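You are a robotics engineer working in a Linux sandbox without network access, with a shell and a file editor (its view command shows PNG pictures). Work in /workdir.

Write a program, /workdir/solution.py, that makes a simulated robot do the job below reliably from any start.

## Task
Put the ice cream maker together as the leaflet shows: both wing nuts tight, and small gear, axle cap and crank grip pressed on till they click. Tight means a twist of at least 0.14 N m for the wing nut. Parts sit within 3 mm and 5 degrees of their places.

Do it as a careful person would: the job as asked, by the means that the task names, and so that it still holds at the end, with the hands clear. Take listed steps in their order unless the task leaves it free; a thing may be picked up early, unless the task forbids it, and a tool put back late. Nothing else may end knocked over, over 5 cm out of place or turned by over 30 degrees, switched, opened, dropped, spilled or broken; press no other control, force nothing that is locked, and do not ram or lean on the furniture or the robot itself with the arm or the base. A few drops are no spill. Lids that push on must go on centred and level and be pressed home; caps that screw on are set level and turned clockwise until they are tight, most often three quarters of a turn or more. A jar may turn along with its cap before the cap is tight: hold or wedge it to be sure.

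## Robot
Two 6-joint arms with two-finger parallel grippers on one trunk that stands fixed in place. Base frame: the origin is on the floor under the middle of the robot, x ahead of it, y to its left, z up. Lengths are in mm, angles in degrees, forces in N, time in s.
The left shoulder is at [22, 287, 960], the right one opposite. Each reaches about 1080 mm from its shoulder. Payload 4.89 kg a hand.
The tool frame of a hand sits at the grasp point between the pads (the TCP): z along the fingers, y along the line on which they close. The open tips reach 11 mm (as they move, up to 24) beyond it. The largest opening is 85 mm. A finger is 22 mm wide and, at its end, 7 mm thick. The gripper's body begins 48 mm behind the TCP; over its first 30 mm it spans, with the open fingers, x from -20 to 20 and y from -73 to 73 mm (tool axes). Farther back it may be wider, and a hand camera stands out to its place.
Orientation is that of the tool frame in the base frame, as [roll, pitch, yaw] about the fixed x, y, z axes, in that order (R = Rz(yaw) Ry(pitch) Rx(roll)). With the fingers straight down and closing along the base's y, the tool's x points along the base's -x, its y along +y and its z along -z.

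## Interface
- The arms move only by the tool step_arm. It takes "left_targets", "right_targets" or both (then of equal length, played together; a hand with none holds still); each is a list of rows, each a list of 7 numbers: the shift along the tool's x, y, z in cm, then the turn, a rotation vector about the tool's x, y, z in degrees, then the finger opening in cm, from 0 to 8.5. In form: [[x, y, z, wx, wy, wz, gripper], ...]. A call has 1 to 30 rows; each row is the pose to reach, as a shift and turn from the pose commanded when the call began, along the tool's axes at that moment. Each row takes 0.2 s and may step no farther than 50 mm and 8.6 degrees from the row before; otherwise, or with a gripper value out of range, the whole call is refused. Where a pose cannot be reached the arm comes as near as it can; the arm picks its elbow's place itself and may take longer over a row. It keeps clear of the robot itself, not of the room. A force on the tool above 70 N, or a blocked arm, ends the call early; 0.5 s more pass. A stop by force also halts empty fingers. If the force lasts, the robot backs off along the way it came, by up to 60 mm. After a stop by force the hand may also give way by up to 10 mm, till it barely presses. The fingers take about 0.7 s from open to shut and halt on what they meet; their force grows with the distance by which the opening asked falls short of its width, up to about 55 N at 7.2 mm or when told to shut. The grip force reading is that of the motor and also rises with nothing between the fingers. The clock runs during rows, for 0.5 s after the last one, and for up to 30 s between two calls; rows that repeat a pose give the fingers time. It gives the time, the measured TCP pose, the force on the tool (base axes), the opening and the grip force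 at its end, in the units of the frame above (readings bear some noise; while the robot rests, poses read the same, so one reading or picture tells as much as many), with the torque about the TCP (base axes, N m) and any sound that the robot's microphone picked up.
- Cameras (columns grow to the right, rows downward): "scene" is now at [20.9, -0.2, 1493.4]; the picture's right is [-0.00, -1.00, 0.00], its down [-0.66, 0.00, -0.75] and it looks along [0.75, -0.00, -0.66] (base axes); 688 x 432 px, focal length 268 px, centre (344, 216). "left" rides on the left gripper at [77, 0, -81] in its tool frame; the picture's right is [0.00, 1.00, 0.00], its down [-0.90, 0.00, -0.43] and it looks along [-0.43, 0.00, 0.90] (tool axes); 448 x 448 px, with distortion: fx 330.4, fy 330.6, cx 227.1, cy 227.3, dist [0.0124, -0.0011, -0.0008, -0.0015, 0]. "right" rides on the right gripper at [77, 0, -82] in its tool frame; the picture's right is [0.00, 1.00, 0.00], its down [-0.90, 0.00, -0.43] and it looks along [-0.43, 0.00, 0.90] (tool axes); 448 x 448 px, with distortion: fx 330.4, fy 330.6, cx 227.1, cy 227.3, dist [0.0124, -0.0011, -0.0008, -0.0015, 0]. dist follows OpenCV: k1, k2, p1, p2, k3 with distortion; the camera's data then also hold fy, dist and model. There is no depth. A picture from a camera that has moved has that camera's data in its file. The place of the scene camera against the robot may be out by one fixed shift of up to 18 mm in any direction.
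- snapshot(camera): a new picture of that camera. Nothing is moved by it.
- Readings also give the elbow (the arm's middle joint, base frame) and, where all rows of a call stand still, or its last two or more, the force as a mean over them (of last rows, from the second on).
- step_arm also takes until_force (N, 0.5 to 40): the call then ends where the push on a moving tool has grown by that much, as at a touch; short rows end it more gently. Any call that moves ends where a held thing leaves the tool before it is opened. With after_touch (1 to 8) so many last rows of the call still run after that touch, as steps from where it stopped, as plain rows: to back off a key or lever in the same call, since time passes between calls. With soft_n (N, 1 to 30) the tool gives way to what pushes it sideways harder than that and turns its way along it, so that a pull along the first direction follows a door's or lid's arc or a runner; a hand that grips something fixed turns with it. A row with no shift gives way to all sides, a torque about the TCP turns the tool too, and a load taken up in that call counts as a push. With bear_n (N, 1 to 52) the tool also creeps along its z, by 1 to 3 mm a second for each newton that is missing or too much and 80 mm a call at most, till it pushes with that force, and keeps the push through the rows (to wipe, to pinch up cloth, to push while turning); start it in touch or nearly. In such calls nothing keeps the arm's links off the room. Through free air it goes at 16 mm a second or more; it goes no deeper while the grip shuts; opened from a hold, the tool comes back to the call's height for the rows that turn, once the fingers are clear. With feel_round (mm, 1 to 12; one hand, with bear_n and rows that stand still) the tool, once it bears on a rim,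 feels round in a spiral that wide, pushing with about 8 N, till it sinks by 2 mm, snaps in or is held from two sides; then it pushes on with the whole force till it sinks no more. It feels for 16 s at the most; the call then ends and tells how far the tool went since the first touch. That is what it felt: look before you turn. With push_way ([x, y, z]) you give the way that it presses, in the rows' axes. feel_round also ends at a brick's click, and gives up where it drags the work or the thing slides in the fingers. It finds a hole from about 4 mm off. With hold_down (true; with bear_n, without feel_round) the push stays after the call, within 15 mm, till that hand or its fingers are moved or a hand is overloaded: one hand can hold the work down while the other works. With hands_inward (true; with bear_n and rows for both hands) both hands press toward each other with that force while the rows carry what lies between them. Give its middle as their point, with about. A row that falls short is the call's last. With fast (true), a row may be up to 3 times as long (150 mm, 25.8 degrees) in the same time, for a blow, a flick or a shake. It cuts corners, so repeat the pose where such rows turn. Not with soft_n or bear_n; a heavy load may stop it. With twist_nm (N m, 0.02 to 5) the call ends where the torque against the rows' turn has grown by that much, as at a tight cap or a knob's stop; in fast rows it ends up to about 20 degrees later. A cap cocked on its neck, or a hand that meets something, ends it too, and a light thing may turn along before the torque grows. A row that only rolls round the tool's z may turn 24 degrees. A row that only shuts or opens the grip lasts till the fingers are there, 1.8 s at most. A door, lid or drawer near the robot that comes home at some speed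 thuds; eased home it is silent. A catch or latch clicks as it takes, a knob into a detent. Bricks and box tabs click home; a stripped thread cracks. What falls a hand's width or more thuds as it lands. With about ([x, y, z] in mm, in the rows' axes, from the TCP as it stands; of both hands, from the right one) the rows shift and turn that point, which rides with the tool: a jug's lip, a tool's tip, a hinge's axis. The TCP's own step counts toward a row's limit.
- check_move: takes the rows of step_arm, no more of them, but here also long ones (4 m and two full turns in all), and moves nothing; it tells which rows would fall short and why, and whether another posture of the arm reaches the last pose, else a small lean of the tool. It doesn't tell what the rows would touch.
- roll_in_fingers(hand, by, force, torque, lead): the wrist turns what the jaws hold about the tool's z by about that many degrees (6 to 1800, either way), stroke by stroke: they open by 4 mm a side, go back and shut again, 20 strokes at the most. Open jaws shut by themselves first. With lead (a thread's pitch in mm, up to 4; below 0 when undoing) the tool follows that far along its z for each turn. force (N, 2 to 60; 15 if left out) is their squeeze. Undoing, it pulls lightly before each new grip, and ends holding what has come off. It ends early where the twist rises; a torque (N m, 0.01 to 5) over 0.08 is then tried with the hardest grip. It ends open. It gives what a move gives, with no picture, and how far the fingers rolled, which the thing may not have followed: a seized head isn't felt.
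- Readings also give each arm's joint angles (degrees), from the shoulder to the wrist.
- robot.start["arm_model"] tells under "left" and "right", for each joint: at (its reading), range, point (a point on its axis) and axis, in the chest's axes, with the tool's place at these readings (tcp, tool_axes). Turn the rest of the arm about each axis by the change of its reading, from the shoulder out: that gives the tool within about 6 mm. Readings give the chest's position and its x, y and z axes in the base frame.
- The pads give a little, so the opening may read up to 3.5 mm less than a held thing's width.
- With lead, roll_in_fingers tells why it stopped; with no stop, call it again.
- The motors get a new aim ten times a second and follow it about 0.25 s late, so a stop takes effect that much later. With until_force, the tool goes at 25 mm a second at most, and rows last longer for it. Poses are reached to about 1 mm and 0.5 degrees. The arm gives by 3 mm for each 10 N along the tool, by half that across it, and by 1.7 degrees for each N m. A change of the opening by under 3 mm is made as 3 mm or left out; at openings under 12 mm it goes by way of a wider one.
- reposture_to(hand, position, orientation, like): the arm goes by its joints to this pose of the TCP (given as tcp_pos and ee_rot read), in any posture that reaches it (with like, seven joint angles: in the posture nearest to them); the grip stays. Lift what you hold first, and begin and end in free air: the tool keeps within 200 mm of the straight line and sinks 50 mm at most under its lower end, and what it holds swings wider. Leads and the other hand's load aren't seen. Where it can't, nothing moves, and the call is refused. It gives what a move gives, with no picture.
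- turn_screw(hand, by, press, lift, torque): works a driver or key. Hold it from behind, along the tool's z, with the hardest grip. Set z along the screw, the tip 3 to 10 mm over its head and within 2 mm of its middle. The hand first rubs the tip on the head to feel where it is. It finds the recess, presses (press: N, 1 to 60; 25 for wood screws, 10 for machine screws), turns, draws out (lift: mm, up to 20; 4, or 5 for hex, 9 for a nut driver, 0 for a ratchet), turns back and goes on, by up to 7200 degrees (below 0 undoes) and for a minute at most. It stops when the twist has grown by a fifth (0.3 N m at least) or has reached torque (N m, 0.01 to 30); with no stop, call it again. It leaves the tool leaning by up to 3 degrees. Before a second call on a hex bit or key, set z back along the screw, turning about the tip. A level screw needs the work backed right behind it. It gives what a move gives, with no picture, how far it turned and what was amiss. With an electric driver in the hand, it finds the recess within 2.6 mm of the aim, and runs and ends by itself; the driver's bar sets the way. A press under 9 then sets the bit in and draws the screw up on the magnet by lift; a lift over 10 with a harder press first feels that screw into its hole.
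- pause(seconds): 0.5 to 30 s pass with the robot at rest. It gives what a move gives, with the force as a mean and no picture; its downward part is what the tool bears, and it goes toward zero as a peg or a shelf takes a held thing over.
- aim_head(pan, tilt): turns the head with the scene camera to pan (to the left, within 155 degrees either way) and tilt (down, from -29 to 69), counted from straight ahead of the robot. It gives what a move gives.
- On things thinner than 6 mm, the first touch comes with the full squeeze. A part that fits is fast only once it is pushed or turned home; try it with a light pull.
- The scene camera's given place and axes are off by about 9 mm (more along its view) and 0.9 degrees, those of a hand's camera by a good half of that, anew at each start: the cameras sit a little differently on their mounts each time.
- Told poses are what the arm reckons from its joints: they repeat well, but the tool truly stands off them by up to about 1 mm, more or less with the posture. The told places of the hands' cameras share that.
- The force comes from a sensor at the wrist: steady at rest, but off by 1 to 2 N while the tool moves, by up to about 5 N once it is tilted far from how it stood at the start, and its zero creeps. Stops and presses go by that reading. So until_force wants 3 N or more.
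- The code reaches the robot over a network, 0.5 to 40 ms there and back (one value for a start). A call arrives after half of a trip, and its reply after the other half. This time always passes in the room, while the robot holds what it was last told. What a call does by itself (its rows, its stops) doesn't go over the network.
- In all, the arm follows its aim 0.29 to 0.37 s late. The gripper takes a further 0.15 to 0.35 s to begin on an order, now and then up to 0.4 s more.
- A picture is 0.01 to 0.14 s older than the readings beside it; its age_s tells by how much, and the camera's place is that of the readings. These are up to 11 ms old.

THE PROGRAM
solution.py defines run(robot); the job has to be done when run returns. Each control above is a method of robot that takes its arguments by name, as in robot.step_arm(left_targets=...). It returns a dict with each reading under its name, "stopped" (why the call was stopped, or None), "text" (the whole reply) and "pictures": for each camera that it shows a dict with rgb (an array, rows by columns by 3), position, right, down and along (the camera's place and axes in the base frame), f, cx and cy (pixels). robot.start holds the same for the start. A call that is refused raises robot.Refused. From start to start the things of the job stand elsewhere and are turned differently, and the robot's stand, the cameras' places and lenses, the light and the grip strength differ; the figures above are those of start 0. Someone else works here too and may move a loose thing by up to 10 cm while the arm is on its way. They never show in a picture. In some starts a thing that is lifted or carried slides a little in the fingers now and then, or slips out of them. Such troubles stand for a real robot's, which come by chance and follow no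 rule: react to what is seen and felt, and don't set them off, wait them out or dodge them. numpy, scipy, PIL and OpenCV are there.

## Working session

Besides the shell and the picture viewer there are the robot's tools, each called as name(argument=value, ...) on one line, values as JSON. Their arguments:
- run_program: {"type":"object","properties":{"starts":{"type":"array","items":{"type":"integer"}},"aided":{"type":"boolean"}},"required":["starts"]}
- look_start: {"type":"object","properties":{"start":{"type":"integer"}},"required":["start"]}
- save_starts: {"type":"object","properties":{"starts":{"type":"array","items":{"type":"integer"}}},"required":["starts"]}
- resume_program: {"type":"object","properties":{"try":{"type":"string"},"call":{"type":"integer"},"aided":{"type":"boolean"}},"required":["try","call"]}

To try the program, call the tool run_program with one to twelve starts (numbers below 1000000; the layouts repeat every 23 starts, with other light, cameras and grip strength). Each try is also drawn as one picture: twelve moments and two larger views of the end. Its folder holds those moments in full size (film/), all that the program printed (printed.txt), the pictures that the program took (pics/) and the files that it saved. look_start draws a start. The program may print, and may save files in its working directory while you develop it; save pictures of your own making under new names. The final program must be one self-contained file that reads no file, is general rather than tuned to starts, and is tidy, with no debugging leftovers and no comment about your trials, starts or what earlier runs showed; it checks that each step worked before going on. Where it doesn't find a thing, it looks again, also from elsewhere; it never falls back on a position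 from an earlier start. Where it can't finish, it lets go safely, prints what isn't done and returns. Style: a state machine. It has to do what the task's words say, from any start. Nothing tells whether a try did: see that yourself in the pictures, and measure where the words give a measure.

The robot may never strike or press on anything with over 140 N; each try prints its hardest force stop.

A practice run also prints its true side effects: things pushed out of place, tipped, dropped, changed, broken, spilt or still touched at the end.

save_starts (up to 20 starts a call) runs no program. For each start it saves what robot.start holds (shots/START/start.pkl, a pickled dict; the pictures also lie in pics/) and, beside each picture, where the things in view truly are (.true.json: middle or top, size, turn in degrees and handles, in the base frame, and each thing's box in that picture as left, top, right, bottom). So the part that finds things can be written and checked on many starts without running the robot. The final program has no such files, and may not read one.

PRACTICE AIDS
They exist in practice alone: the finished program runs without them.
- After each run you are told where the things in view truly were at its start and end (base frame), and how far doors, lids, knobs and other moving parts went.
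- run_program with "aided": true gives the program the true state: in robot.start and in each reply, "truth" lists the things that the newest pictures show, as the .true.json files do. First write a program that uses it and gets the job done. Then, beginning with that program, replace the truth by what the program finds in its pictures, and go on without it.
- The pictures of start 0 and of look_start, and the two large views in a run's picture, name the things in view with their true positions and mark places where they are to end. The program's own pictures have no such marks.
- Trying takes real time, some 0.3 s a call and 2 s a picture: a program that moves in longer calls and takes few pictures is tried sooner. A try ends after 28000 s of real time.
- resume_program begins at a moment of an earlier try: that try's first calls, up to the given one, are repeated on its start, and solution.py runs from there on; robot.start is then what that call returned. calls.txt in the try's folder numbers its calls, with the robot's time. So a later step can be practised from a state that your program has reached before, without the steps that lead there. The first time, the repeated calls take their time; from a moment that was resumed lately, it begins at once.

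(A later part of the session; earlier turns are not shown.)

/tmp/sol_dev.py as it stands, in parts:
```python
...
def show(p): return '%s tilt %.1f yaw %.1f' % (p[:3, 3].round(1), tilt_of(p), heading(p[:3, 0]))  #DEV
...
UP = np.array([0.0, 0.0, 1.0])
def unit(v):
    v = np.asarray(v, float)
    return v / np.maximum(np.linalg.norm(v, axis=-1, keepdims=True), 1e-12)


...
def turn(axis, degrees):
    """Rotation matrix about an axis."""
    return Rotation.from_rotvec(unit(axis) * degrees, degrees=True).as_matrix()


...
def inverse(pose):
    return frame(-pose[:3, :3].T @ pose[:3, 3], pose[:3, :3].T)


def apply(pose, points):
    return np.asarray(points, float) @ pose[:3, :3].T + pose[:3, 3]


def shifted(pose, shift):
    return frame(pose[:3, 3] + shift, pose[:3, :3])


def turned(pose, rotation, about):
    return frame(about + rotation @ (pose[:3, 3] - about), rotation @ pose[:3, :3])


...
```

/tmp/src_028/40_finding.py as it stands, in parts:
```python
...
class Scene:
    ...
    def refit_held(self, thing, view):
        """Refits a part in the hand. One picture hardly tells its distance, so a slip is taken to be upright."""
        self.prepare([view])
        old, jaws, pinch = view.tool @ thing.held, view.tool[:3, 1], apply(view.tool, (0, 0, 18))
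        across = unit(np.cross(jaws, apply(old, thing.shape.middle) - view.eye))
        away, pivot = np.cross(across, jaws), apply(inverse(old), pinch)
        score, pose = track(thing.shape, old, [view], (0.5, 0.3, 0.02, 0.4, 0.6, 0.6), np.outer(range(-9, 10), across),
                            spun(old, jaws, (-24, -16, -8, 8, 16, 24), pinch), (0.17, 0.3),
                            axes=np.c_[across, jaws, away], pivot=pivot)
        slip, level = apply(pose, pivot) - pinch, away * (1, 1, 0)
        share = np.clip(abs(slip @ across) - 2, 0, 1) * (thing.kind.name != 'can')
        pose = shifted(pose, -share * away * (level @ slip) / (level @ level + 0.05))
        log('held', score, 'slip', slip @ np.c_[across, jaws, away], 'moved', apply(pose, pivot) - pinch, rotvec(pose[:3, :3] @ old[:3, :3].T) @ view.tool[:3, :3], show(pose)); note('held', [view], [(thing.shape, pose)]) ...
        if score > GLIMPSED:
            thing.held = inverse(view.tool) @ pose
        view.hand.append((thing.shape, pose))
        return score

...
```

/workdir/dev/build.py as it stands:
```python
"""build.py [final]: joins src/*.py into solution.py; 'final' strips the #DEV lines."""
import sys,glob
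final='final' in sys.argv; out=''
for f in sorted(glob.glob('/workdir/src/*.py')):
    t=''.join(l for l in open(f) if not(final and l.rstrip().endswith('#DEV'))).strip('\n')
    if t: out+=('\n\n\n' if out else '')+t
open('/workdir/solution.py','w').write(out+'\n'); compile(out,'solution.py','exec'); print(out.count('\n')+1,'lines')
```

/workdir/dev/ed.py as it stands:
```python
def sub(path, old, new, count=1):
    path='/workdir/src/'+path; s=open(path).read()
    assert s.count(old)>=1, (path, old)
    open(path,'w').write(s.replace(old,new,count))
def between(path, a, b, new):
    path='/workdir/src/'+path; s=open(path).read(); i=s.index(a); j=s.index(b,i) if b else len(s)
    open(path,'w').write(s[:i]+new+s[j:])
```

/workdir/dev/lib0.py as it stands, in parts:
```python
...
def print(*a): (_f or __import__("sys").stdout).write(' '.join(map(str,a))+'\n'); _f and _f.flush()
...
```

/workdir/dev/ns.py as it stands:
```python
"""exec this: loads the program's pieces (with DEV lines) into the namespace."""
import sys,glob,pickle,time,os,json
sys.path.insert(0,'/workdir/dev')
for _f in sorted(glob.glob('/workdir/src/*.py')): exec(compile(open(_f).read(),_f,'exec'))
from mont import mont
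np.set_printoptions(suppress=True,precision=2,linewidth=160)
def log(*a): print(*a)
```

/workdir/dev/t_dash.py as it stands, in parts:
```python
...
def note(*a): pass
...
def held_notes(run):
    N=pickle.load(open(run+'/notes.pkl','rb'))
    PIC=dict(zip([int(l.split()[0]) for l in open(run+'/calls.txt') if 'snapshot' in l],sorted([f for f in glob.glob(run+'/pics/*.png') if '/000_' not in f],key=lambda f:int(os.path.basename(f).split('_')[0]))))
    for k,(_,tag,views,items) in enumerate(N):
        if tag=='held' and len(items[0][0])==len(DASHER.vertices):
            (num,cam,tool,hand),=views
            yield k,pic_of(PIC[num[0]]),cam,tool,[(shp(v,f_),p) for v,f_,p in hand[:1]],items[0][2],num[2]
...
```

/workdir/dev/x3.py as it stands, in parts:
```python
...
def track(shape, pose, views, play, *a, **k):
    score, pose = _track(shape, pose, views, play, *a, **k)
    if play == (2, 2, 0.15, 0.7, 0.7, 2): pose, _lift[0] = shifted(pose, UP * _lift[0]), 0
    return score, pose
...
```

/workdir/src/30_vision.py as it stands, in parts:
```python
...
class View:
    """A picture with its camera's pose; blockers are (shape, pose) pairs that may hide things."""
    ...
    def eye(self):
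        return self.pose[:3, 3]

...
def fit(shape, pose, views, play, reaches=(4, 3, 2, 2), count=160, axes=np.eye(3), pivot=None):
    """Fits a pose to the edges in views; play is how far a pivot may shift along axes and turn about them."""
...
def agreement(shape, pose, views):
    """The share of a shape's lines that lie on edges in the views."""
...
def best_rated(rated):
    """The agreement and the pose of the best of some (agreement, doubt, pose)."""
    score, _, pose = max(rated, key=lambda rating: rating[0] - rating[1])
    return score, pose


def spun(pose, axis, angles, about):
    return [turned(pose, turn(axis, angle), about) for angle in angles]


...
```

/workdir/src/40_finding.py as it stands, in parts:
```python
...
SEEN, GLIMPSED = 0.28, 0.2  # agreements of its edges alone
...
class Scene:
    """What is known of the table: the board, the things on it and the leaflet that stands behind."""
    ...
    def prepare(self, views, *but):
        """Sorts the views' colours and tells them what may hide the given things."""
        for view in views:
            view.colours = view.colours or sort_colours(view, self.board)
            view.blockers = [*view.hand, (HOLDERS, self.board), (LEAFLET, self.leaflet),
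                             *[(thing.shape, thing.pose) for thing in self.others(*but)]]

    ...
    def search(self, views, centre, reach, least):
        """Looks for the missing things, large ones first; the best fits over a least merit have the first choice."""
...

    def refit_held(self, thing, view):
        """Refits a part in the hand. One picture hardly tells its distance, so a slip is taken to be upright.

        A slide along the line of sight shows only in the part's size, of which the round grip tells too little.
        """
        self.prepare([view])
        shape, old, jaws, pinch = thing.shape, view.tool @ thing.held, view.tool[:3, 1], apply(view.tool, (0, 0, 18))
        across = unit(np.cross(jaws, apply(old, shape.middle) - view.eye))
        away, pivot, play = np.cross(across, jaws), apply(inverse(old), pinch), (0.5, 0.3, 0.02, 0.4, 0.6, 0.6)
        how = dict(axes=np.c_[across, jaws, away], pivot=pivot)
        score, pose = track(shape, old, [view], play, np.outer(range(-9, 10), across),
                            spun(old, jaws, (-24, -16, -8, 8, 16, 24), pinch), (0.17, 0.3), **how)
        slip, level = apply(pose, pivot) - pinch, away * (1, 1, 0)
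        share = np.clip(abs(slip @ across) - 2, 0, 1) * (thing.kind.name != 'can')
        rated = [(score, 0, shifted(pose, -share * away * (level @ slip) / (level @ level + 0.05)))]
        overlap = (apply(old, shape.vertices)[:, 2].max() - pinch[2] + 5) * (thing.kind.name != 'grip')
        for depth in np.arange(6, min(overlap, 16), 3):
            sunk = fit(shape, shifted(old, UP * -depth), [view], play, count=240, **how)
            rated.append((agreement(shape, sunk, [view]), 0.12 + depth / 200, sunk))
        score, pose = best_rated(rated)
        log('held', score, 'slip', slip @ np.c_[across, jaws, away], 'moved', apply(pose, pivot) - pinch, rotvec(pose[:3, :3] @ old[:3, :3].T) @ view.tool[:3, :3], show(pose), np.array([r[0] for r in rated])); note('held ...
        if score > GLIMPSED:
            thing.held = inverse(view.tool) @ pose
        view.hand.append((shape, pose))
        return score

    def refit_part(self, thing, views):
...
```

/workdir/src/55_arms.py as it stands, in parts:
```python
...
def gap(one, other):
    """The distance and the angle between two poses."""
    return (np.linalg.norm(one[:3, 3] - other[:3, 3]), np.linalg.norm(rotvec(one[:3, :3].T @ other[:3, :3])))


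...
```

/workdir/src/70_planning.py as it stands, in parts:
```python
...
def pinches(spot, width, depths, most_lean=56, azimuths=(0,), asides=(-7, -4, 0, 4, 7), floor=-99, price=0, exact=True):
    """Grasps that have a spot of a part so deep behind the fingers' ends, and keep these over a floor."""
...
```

```bash
cd /workdir; for r in runs/052_*; do echo "## $r"; sed -n '/INJECT/,$p' $r/log.txt | grep -E "INJECT|^held|truth dasher|^peck|seated|TROUBLE|^check" | sed -e 's/true held.*//' -e 's/slip.*\] \[\([0-9 .-]*\)\] tilt/[\1] tilt/' -e 's/  */ /g' -e 's/; ice.*//' | cut -c1-110 | awk '/^peck/{n++; if(n>2) next} {print}' | head -9; done
```

```text
## runs/052_start298
INJECT 0.31 -2.04 5.87 foot error [-2.55 -0.67 5.88] 
held 0.2 [839.6 100.2 897.1] tilt 0.4 yaw -179.7 [0.2 0.14 0.15 0.15 0.12] #10
 truth dasher [837.0, 99.0, 951.0] yaw 90.0 tilt 1 z [890.0, 1012.0]
held 0.23 [838.4 100.5 856.6] tilt 0.4 yaw 179.7 [0.23 0.14 0.15 0.17 0.14] #13
 truth dasher [836.0, 99.0, 910.0] yaw 90.0 tilt 1 z [850.0, 971.0]
peck 0 off [ 0.3 -0.04] foot 26.4 gate 90
peck 0 off [-0.44 -0.08] foot 21.9 gate 20
held 0.45 [838.8 100.2 784.4] tilt 0.4 yaw 179.6 [0.45 0.37 0.21 0.18 0.27] #16
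 truth dasher [838.0, 99.0, 838.0] yaw 89.0 tilt 1 z [777.0, 899.0]
## runs/052_start299
INJECT -0.2 4.39 0.0 foot error [4.6 1.25 0. ] 
held 0.4 [843.4 -50.3 889.6] tilt 0.4 yaw -179.5 [0.4 0.13 0.18 0.28 0.25] #10
 truth dasher [845.0, -50.0, 956.0] yaw 90.0 tilt 0 z [895.0, 1017.0]
held 0.28 [839.6 -50.1 897.6] tilt 0.2 yaw 179.9 [0.28 0.2 ] #13
 truth dasher [841.0, -50.0, 964.0] yaw 90.0 tilt 0 z [903.0, 1025.0]
held 0.28 [840.1 -50.3 856.5] tilt 0.3 yaw 179.3 [0.28 0.24] #16
 truth dasher [841.0, -50.0, 923.0] yaw 89.0 tilt 0 z [862.0, 984.0]
peck 0 off [-0.75 0.15] foot 26.0 gate 90
peck 0 off [ 0.65 -0.33] foot 11.3 gate 20
## runs/052_start300
INJECT 1.02 -1.93 1.07 foot error [-3.73 -1.01 1.09] 
held 0.41 [837. -2. 897.6] tilt 0.9 yaw -179.8 [0.41 0.13 0.12 0.15 0.16] #10
 truth dasher [838.0, -2.0, 957.0] yaw 90.0 tilt 1 z [896.0, 1017.0]
held 0.41 [839.1 -0.2 855.6] tilt 0.2 yaw -179.9 [0.41 0.24 0.21 0.19 0.2 ] #13
 truth dasher [839.0, -1.0, 915.0] yaw 90.0 tilt 0 z [854.0, 975.0]
peck 0 off [-0.07 0.02] foot 25.66 gate 90
peck 0 off [ 0.49 -0.31] foot 16.56 gate 20
seated 16.56 of 15
check 0.63 off [ 0.58 -0.37 0.45] tilt 0.59 yaw -179.93 #17
## runs/052_start301
INJECT -2.38 4.36 0.0 foot error [-8.59 2.33 0.14] 
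held 0.12 [ 890.2 -100.9 897. ] tilt 0.2 yaw 179.9 [0.12 0.16 0.17 0.17 0.12] #10
 truth dasher [897.0, -104.0, 957.0] yaw -90.0 tilt 3 z [895.0, 1018.0]
held 0.13 [890.5 -98.7 855.3] tilt 0.2 yaw -179.6 [0.13 0.14 0.16 0.14 0.15] #13
 truth dasher [897.0, -102.0, 915.0] yaw -89.0 tilt 3 z [854.0, 977.0]
peck 0 off [-0.29 -0.06] foot 26.03 gate 90
peck 0 off [ 0.12 -0.49] foot 20.03 gate 20
held 0.26 [890.5 -97.1 778.3] tilt 0.9 yaw -179.4 [0.26 0.29 0.29 0.3 0.29] #16
 truth dasher [896.0, -99.0, 839.0] yaw -89.0 tilt 3 z [777.0, 900.0]
## runs/052_start302
INJECT 2.29 -4.55 2.41 foot error [ 8.61 -2.28 2.49] 
held 0.1 [891.1 -49.2 897.6] tilt 0.1 yaw -179.6 [0.1 0.1 0.07 0.06 0.06] #10
 truth dasher [885.0, -48.0, 955.0] yaw -90.0 tilt 2 z [894.0, 1016.0]
held 0.36 [881.7 -49.8 867.9] tilt 1.7 yaw 179.9 [0.36 0.1 0.1 0.07 0.06] #13
 truth dasher [882.0, -49.0, 913.0] yaw -90.0 tilt 2 z [852.0, 974.0]
peck 0 off [ 0.97 -1.16] foot 29.76 gate 90
peck 0 off [ 0.54 -1.35] foot 29.82 gate 20
held 0.47 [887.7 -50.5 783.4] tilt 0.7 yaw -179.4 [0.27 0.4 0.47 0.45 0.46] #16
 truth dasher [888.0, -50.0, 838.0] yaw -89.0 tilt 0 z [777.0, 899.0]
## runs/052_start303
INJECT -1.08 -0.85 0.0 foot error [1.17 0.31 0.01] 
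held 0.33 [840.5 -1.9 897.6] tilt 0.3 yaw -179.8 [0.33 0.15 0.19 0.18 0.14] #18
 truth dasher [841.0, -1.0, 957.0] yaw 90.0 tilt 0 z [897.0, 1018.0]
held 0.36 [840.6 -2.7 855.3] tilt 0.2 yaw 179.7 [0.36 0.19 0.21 0.19 0.16] #21
 truth dasher [841.0, -2.0, 915.0] yaw 89.0 tilt 0 z [855.0, 976.0]
peck 0 off [ 0.4 -0.39] foot 26.16 gate 90
peck 0 off [ 0.05 -0.78] foot 16.46 gate 20
seated 16.46 of 15
check 0.58 off [ 0.56 -0.81 0.66] tilt 0.11 yaw 179.72 #25
## runs/052_start304
INJECT -1.72 2.59 1.75 foot error [5.66 1.51 1.82] 
held 0.4 [843.5 -47.8 896.6] tilt 1.2 yaw -180.0 [0.4 0.26 0.23 0.2 0.15] #10
 truth dasher [844.0, -47.0, 954.0] yaw 90.0 tilt 2 z [893.0, 1015.0]
held 0.41 [839.6 -51. 855.9] tilt 0.1 yaw 180.0 [0.41 0.31 0.24 0.22 0.21] #13
 truth dasher [841.0, -50.0, 914.0] yaw 90.0 tilt 0 z [853.0, 974.0]
peck 0 off [ 0.42 -0.4 ] foot 25.89 gate 90
peck 0 off [0.05 0.3 ] foot 17.8 gate 20
held 0.45 [838.4 -52.5 778.1] tilt 0.2 yaw 179.9 [0.45 0.46 0.37 0.24 0.19] #16
 truth dasher [840.0, -52.0, 836.0] yaw 90.0 tilt 0 z [775.0, 896.0]
## runs/052_start305
INJECT -0.99 3.38 3.15 foot error [5.27 0.01 3.17] 
held 0.13 [891.1 49. 897.3] tilt 0.4 yaw 179.9 [0.13 0.2 0.2 0.18 0.1 ] #10
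 truth dasher [896.0, 50.0, 953.0] yaw 90.0 tilt 3 z [892.0, 1013.0]
held 0.12 [889.2 49.3 856.3] tilt 0.5 yaw -179.9 [0.12 0.2 0.22 0.2 0.15] #13
 truth dasher [894.0, 50.0, 912.0] yaw 90.0 tilt 3 z [851.0, 972.0]
peck 0 off [0.29 0.06] foot 25.66 gate 90
peck 0 off [ 0.47 -0.33] foot 23.76 gate 20
held 0.56 [892.4 50.9 777.2] tilt 1.5 yaw 179.9 [0.56 0.31 0.29 0.31 0.21] #16
 truth dasher [894.0, 50.0, 842.0] yaw 90.0 tilt 2 z [781.0, 902.0]
## runs/052_start306
INJECT 2.96 -0.47 0.0 foot error [-5.87 -1.6 0.14] 
held 0.21 [840.5 -0.8 897.1] tilt 0.2 yaw 179.8 [0.21 0.17 0.19 0.21 0.14] #10
 truth dasher [838.0, -2.0, 958.0] yaw 89.0 tilt 3 z [897.0, 1020.0]
held 0.22 [839.9 -0.9 856.3] tilt 0.3 yaw -180.0 [0.22 0.17 0.19 0.18 0.16] #13
 truth dasher [837.0, -2.0, 918.0] yaw 90.0 tilt 3 z [856.0, 979.0]
peck 0 off [-0.44 -0.21] foot 26.51 gate 90
peck 0 off [-0.93 -0.4 ] foot 18.11 gate 20
held 0.25 [840.5 1.2 777.7] tilt 0.2 yaw 179.7 [0.25 0.27 0.21 0.26 0.27] #16
 truth dasher [838.0, 0.0, 839.0] yaw 90.0 tilt 4 z [777.0, 900.0]
## runs/052_start307
INJECT 0.5 1.56 0.0 foot error [0.59 0.16 0. ] 
held 0.39 [891.8 49.1 897.4] tilt 0.5 yaw -179.6 [0.39 0.34 0.28 0.24 0.22] #10
 truth dasher [892.0, 50.0, 958.0] yaw 90.0 tilt 1 z [897.0, 1019.0]
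held 0.42 [890.3 49.3 856.8] tilt 0.0 yaw 180.0 [0.42 0.36 0.32 0.27 0.27] #13
 truth dasher [891.0, 49.0, 917.0] yaw 90.0 tilt 0 z [856.0, 978.0]
peck 0 off [-0.24 0.2 ] foot 26.63 gate 90
peck 0 off [-0.08 0.03] foot 15.34 gate 20
seated 15.34 of 15
check 0.66 off [-0.11 -0.08 -0.12] tilt 0.46 yaw -179.9 #17
## runs/052_start308
INJECT -3.63 -0.94 0.0 foot error [5.78 1.57 0.2 ] 
held 0.22 [842.7 -50.5 896.7] tilt 1.2 yaw -179.8 [0.22 0.17 0.15 0.15 0.14] #20
 truth dasher [842.0, -50.0, 956.0] yaw 90.0 tilt 4 z [895.0, 1018.0]
held 0.23 [840.9 -52.8 855.2] tilt 0.7 yaw 179.9 [0.23 0.24 0.22 0.2 0.2 ] #23
 truth dasher [840.0, -52.0, 915.0] yaw 90.0 tilt 3 z [853.0, 976.0]
peck 0 off [0.29 0.28] foot 25.66 gate 90
peck 0 off [ 0.26 -0.69] foot 16.66 gate 20
seated 16.58 of 15
check 0.57 off [ 0.54 0.79 -0.31] tilt 0.41 yaw 179.4 #27
## runs/052_start311
INJECT -0.31 1.08 2.06 foot error [-1.68 0. 2.06] 
held 0.39 [892.3 -1.5 896.9] tilt 0.9 yaw 179.9 [0.39 0.28 0.23 0.23 0.21] #10
 truth dasher [892.0, 0.0, 955.0] yaw -90.0 tilt 1 z [894.0, 1016.0]
held 0.38 [889.2 -2.7 855.7] tilt 0.4 yaw 179.9 [0.38 0.3 0.27 0.24 0.23] #13
 truth dasher [890.0, -2.0, 914.0] yaw -90.0 tilt 1 z [853.0, 975.0]
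peck 0 off [-0.44 -0.35] foot 26.2 gate 90
peck 0 off [-0.32 0.4 ] foot 17.81 gate 20
held 0.46 [889.1 -3.4 778.3] tilt 1.0 yaw -180.0 [0.46 0.44 0.41 0.35 0.3 ] #16
 truth dasher [890.0, -2.0, 836.0] yaw -90.0 tilt 1 z [775.0, 897.0]
```

```bash
cd /workdir; grep -n "FAINT" src/*.py | head -3; python3 - <<'E'
exec(open('/workdir/dev/ed.py').read())
sub('40_finding.py', """        score, pose = track(shape, old, [view], play, np.outer(range(-9, 10), across),
                            spun(old, jaws, (-24, -16, -8, 8, 16, 24), pinch), (0.17, 0.3), **how)
""", """        swings, doubts = SWINGS.get(thing.kind.name, ((-24, -16, -8, 8, 16, 24), (0.17, 0.3)))
        score, pose = track(shape, old, [view], play, np.outer(range(-9, 10), across),
                            spun(old, jaws, swings, pinch), doubts, **how)
""")
E
grep -n "^PLAY" -B3 -A3 src/40_finding.py
cat > dev/t_dash2.py <<'E'
exec(open('/workdir/dev/t_dash.py').read().split('def cases')[0])
import re
def log(*a): pass
def truth(t): pass
cv2.setNumThreads(1)
DATA=[]
for run in sorted(glob.glob('/workdir/runs/052_*')):
    true=np.array(eval(re.search(r'true held (.*)',open(run+'/log.txt').read()).group(1)))
    for k,pic,cam,tool,hand,pose,w in list(held_notes(run))[:2]: DATA.append((run[-3:],View(pic,cam,tool,hand),true))
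sc=Scene(np.eye(4)); sc.prepare=lambda *a:None; th=[t for t in sc.things if t.kind.name=='dasher'][0]
def trial(tag,n=5):
    rng=np.random.default_rng(0); E=[]; t0=time.time()
    for name,view,true in DATA:
        for j in range(n):
            a,x,z=(rng.uniform(-5,5),rng.uniform(-6,6),rng.uniform(0,12)*(rng.random()<.5)) if j else (0,0,0)
            tool=view.tool; pose=shifted(turned(tool@true,turn(tool[:3,1],a),apply(tool,(0,0,18))),x*unit(np.cross(tool[:3,1],UP))+UP*z)
            th.held=inverse(tool)@pose; view.hand=view.hand[:1]; s=sc.refit_held(th,view); e=(tool@th.held-tool@true)[:3,3]
            E.append((j,np.hypot(*e[:2]),abs(e[2]),gap(th.held,true)[1],s))
    E=np.array(E); U,P=E[E[:,0]==0],E[E[:,0]>0]
    print(tag,'undisturbed max',U[:,1:4].max(0),'| disturbed xy pct50,75,90,100',np.percentile(P[:,1],(50,75,90,100)),'z',np.percentile(P[:,2],(50,75,90,100)),'ang',np.percentile(P[:,3],(50,90)),'%.0fs'%(time.time()-t0),flush=True)
if __name__=='__main__':
    for tag in sys.argv[1:]:
        SWINGS=eval(tag); trial(tag)
E
(python3 dev/t_dash2.py "{}" "{'dasher':(range(-12,13),(0.06,0.06))}" & python3 dev/t_dash2.py "{'dasher':(range(-12,13),(0.03,0.03))}" "{'dasher':(range(-12,13,2),(0.06,0.06))}"; wait)
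```

```text
src/40_finding.py:6:FAINT = ('can', 'dasher')  # bare steel shows few edges
src/90_assembly.py:144:        if score < FOUND or self.sureness < (GLIMPSED if self.step.name in FAINT else SEEN):
src/90_assembly.py:260:        if self.scene.refit_held(self.thing, view) < GLIMPSED and self.step.name not in FAINT:
4-SURE, FOUND = 0.66, 0.5  # merits of a fit, from its edges and colours
5-SEEN, GLIMPSED = 0.28, 0.2  # agreements of its edges alone
6-FAINT = ('can', 'dasher')  # bare steel shows few edges
7:PLAY = {'dasher': (1, 4), 'nut': (1, 10), 'gear': (0.05, 5), 'wheel': (0.3, 2), 'grip': (1, 1)}  # lean, spin
8-
9-
10-class Relief:
{} undisturbed max [2.52 0.24 0.94] | disturbed xy pct50,75,90,100 [ 4.38  8.83 12.33 25.27] z [ 6.07  9.99 11.44 18.26] ang [2.12 4.59] 5s
{'dasher':(range(-12,13),(0.03,0.03))} undisturbed max [2.52 0.99 0.94] | disturbed xy pct50,75,90,100 [ 1.81  2.83 11.53 26.38] z [ 6.39 10.66 13.54 21.47] ang [0.69 8.26] 7s
{'dasher':(range(-12,13),(0.06,0.06))} undisturbed max [2.52 0.99 0.94] | disturbed xy pct50,75,90,100 [ 1.63  2.78  8.38 26.38] z [ 6.39 10.35 13.13 21.47] ang [0.67 6.35] 7s
{'dasher':(range(-12,13,2),(0.06,0.06))} undisturbed max [2.52 0.99 0.94] | disturbed xy pct50,75,90,100 [ 1.56  2.72  6.3  29.02] z [ 5.94  9.86 13.03 17.68] ang [0.67 4.13] 6s
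```

```bash
cd /workdir; cat > /tmp/v.py <<'E'
exec(open('/workdir/dev/t_dash2.py').read().split("if __name__")[0])
def mk(depths,swings,dd,doubt,one):
    def refit_held(self,thing,view):
        shape, old, jaws, pinch = thing.shape, view.tool @ thing.held, view.tool[:3, 1], apply(view.tool, (0, 0, 18))
        across = unit(np.cross(jaws, apply(old, shape.middle) - view.eye))
        away, pivot, play = np.cross(across, jaws), apply(inverse(old), pinch), (0.5, 0.3, 0.02, 0.4, 0.6, 0.6)
        how = dict(axes=np.c_[across, jaws, away], pivot=pivot); rated=[]
        if one:
            score,pose=track(shape, old, [view], play, np.outer(range(-9, 10), across), [p for d in depths for p in spun(shifted(old,UP*-d), jaws, swings, pinch)], (doubt,doubt), **how)
        else:
          for d in depths:
            st=shifted(old,UP*-d)
            s,p=track(shape, st, [view], play, np.outer(range(-9, 10), across), spun(st, jaws, swings, pinch), (doubt,doubt), **how)
            rated.append((s,dd(d),p))
          score,pose=best_rated(rated)
        if score>GLIMPSED: thing.held=inverse(view.tool)@pose
        return score
    Scene.refit_held=refit_held
for tag in sys.argv[1:]:
    eval('mk(%s)'%tag); trial(tag,7)
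E
(python3 /tmp/v.py "(0,4,8,12),range(-8,9,2),None,.06,1" "(0,3,6,9,12),range(-8,9,1),None,.06,1" "(0,3,6,9,12),range(-8,9,2),lambda d:.03*(d>0),.04,0" & python3 /tmp/v.py "(0,4,8,12),range(-8,9,2),lambda d:.04*(d>0),.06,0" "(0,5,10,15),range(-8,9,2),lambda d:.06*(d>0),.03,0" "(0,),range(-8,9,2),lambda d:.06*(d>0),.06,0"; wait)
```

```text
(0,4,8,12),range(-8,9,2),None,.06,1 undisturbed max [2.52 0.33 0.94] | disturbed xy pct50,75,90,100 [ 0.95  1.83  2.39 26.71] z [ 0.84  1.83  3.69 11.87] ang [0.56 1.36] 6s
(0,3,6,9,12),range(-8,9,1),None,.06,1 undisturbed max [2.58 2.51 0.94] | disturbed xy pct50,75,90,100 [ 0.91  1.75  2.38 11.32] z [ 0.84  2.1   4.36 11.25] ang [0.51 1.41] 10s
(0,4,8,12),range(-8,9,2),lambda d:.04*(d>0),.06,0 undisturbed max [2.52 0.33 0.94] | disturbed xy pct50,75,90,100 [ 1.05  1.84  2.25 26.71] z [ 0.85  1.76  3.15 11.69] ang [0.54 1.16] 17s
(0,5,10,15),range(-8,9,2),lambda d:.06*(d>0),.03,0 undisturbed max [2.52 0.33 0.94] | disturbed xy pct50,75,90,100 [ 1.03  1.83  2.29 26.97] z [0.85 2.18 5.64 9.74] ang [0.54 1.53] 17s
(0,3,6,9,12),range(-8,9,2),lambda d:.03*(d>0),.04,0 undisturbed max [2.52 0.33 0.94] | disturbed xy pct50,75,90,100 [ 1.02  1.83  2.19 26.71] z [ 0.79  1.52  2.44 11.69] ang [0.5  1.13] 21s
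(0,),range(-8,9,2),lambda d:.06*(d>0),.06,0 undisturbed max [2.52 0.33 0.94] | disturbed xy pct50,75,90,100 [ 1.1   1.82  2.4  26.71] z [ 1.24  5.75  9.09 12.59] ang [0.66 1.68] 4s
```

```bash
cd /workdir; cp dev/keep/src_050/40_finding.py src/40_finding.py; python3 - <<'E'
exec(open('/workdir/dev/ed.py').read())
s=open('/workdir/src/40_finding.py').read()
a=s.index("    def refit_held(self, thing, view):"); b=s.index("        log('held', score")
new='''    def refit_held(self, thing, view):
        """Refits a part in the hand, where it may have slid, sunk or swung about the jaws' axis.

        Only the long dasher shows all that well. Of the others one picture hardly tells the distance, so a slip is
        taken to be upright; one along the line of sight shows in their size, of which the round grip tells too little.
        """
        self.prepare([view])
        shape, old, jaws, pinch = thing.shape, view.tool @ thing.held, view.tool[:3, 1], apply(view.tool, (0, 0, 18))
        across = unit(np.cross(jaws, apply(old, shape.middle) - view.eye))
        away, pivot, play = np.cross(across, jaws), apply(inverse(old), pinch), (0.5, 0.3, 0.02, 0.4, 0.6, 0.6)
        shifts, how = np.outer(range(-9, 10), across), dict(axes=np.c_[across, jaws, away], pivot=pivot)
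        if thing.kind.name == 'dasher':
            swings = [spun(shifted(old, UP * -depth), jaws, range(-8, 9), pinch) for depth in range(0, 16, 3)]
            score, pose = track(shape, old, [view], play, shifts, sum(swings, []), **how)
        else:
            swings = spun(old, jaws, (-24, -16, -8, 8, 16, 24), pinch)
            score, pose = track(shape, old, [view], play, shifts, swings, (0.17, 0.3), **how)
            slip, level = apply(pose, pivot) - pinch, away * (1, 1, 0)
            share = np.clip(abs(slip @ across) - 2, 0, 1) * (thing.kind.name != 'can')
            rated = [(score, 0, shifted(pose, -share * away * (level @ slip) / (level @ level + 0.05)))]
            overlap = (apply(old, shape.vertices)[:, 2].max() - pinch[2] + 5) * (thing.kind.name != 'grip')
            for depth in np.arange(6, min(overlap, 16), 3):
                sunk = fit(shape, shifted(old, UP * -depth), [view], play, count=240, **how)
                rated.append((agreement(shape, sunk, [view]), 0.12 + depth / 200, sunk))
            score, pose = best_rated(rated)
'''
s=s[:a]+new+s[b:]
s=s.replace("log('held', score, 'slip', slip @ np.c_[across, jaws, away], 'moved'","log('held', score, 'moved'").replace(", show(pose), np.array([r[0] for r in rated])); note('held'",", show(pose)); note('held'")
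open('/workdir/src/40_finding.py','w').write(s)
E
cat > /tmp/v2.py <<'E'
exec(open('/workdir/dev/t_dash2.py').read().split("if __name__")[0]); trial('src',12)
E
python3 /tmp/v2.py; sed -n '/^ROUND/,+4p' src/70_planning.py; grep -n -B2 "^ROUND" src/70_planning.py
```

```text
src undisturbed max [2.58 2.51 0.94] | disturbed xy pct50,75,90,100 [ 1.08  1.85  2.39 21.33] z [1.08 2.26 4.3  9.98] ang [0.56 1.48] 19s
ROUND = range(0, 360, 15)
GRASPS = {
    'can': [pinches((0, 40.5, 78), 4.5, (12, 16), 32, asides=(0,), floor=0),
            pinches((0, 40.5, 78), 4.5, (10,), asides=(0,), price=3, exact=False)],
    'dasher': [pinches((0, 0, 110), 9.6, (7,), 48, (-15, 0, 15), (0,)),
69-
70-# The jaws close along the dasher's blade, so that a slip in them goes the way in which the can has room.
71:ROUND = range(0, 360, 15)
```

```bash
cd /workdir; python3 - <<'E'
exec(open('/workdir/dev/ed.py').read())
c="# The jaws close along the dasher's blade, so that a slip in them goes the way in which the can has room.\n"
sub('70_planning.py', c, "")
sub('70_planning.py', "    'dasher': [pinches((0, 0, 110)", "    "+c+"    'dasher': [pinches((0, 0, 110)")
E
for r in runs/050_*; do echo "## $r $(tail -1 $r/calls.txt)"; grep -v "borne\|together" $r/printed.txt | head -8; done
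```

```text
## runs/050_start298 535 1224.7 s step_arm
Setback (right wing nut): the part has slipped out of the hand
## runs/050_start299 541 1201.8 s step_arm
Setback (right wing nut): the part is not in the hand
Setback (right wing nut): the part is not in the hand
## runs/050_start300 505 1076.6 s step_arm
Setback (can cover): the part is not in the hand
## runs/050_start301 614 1377.4 s step_arm
Setback (gear bridge): the part sits badly in the hand
Setback (right wing nut): the part is not in the hand
Setback (flanged bush): the part has slipped out of the hand
Setback (crank wheel): the part is caught
## runs/050_start302 655 1586.8 s step_arm
Setback (left wing nut): the part is not in the hand
Setback (left wing nut): the part is not in the hand
Setback (left wing nut): the part is not where it was
Setback (left wing nut): something is missing
Setback (flanged bush): the part is not in the hand
## runs/050_start303 433 1096.6 s step_arm
Setback (dasher): the part met something on its way down
Setback (dasher): the part is not in the machine
Setback (dasher): the part is not in the hand
Setback (dasher): the part is not where it was
Setback (dasher): the part is not in the hand
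Setback (dasher): something is missing
Setback (dasher): the part is not in the machine
Setback (dasher): something is missing
## runs/050_start304 577 1270.9 s step_arm
Setback (left wing nut): the part sits badly in the hand
Setback (left wing nut): the part has slipped out of the hand
Setback (small gear): the part has slipped out of the hand
Setback (small gear): the fingers met something
Setback (small gear): the fingers met something
## runs/050_start305 438 1001.6 s step_arm
Setback (cream can): the part has slipped out of the hand
Setback (dasher): the part met something on its way down
Setback (dasher): the part is not in the machine
Setback (dasher): something is missing
Setback (dasher): something is missing
Setback (dasher): the part is not in the hand
Setback (dasher): the part is not in the machine
Setback (dasher): something is missing
## runs/050_start306 485 1056.0 s step_arm
## runs/050_start307 572 1275.0 s step_arm
Setback (axle cap): the part is not in the hand
## runs/050_start308 590 1341.5 s step_arm
Setback (right wing nut): the part is not in the hand
Setback (right wing nut): the part is not where it was
Setback (right wing nut): something is missing
## runs/050_start309 492 1165.5 s step_arm
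Setback (left wing nut): the part is not in the hand
```

```bash
cd /workdir; python3 dev/build.py; python3 dev/dry.py 3 | grep -v "^The\|^Setback"; python3 dev/build.py final; python3 dev/lint.py; cp solution.py dev/keep/final_053.py; cp -r src dev/keep/src_053
```

```text
2156 lines
3 time 822.6 calls 438 cpu 30 hops 14 []
2105 lines
```

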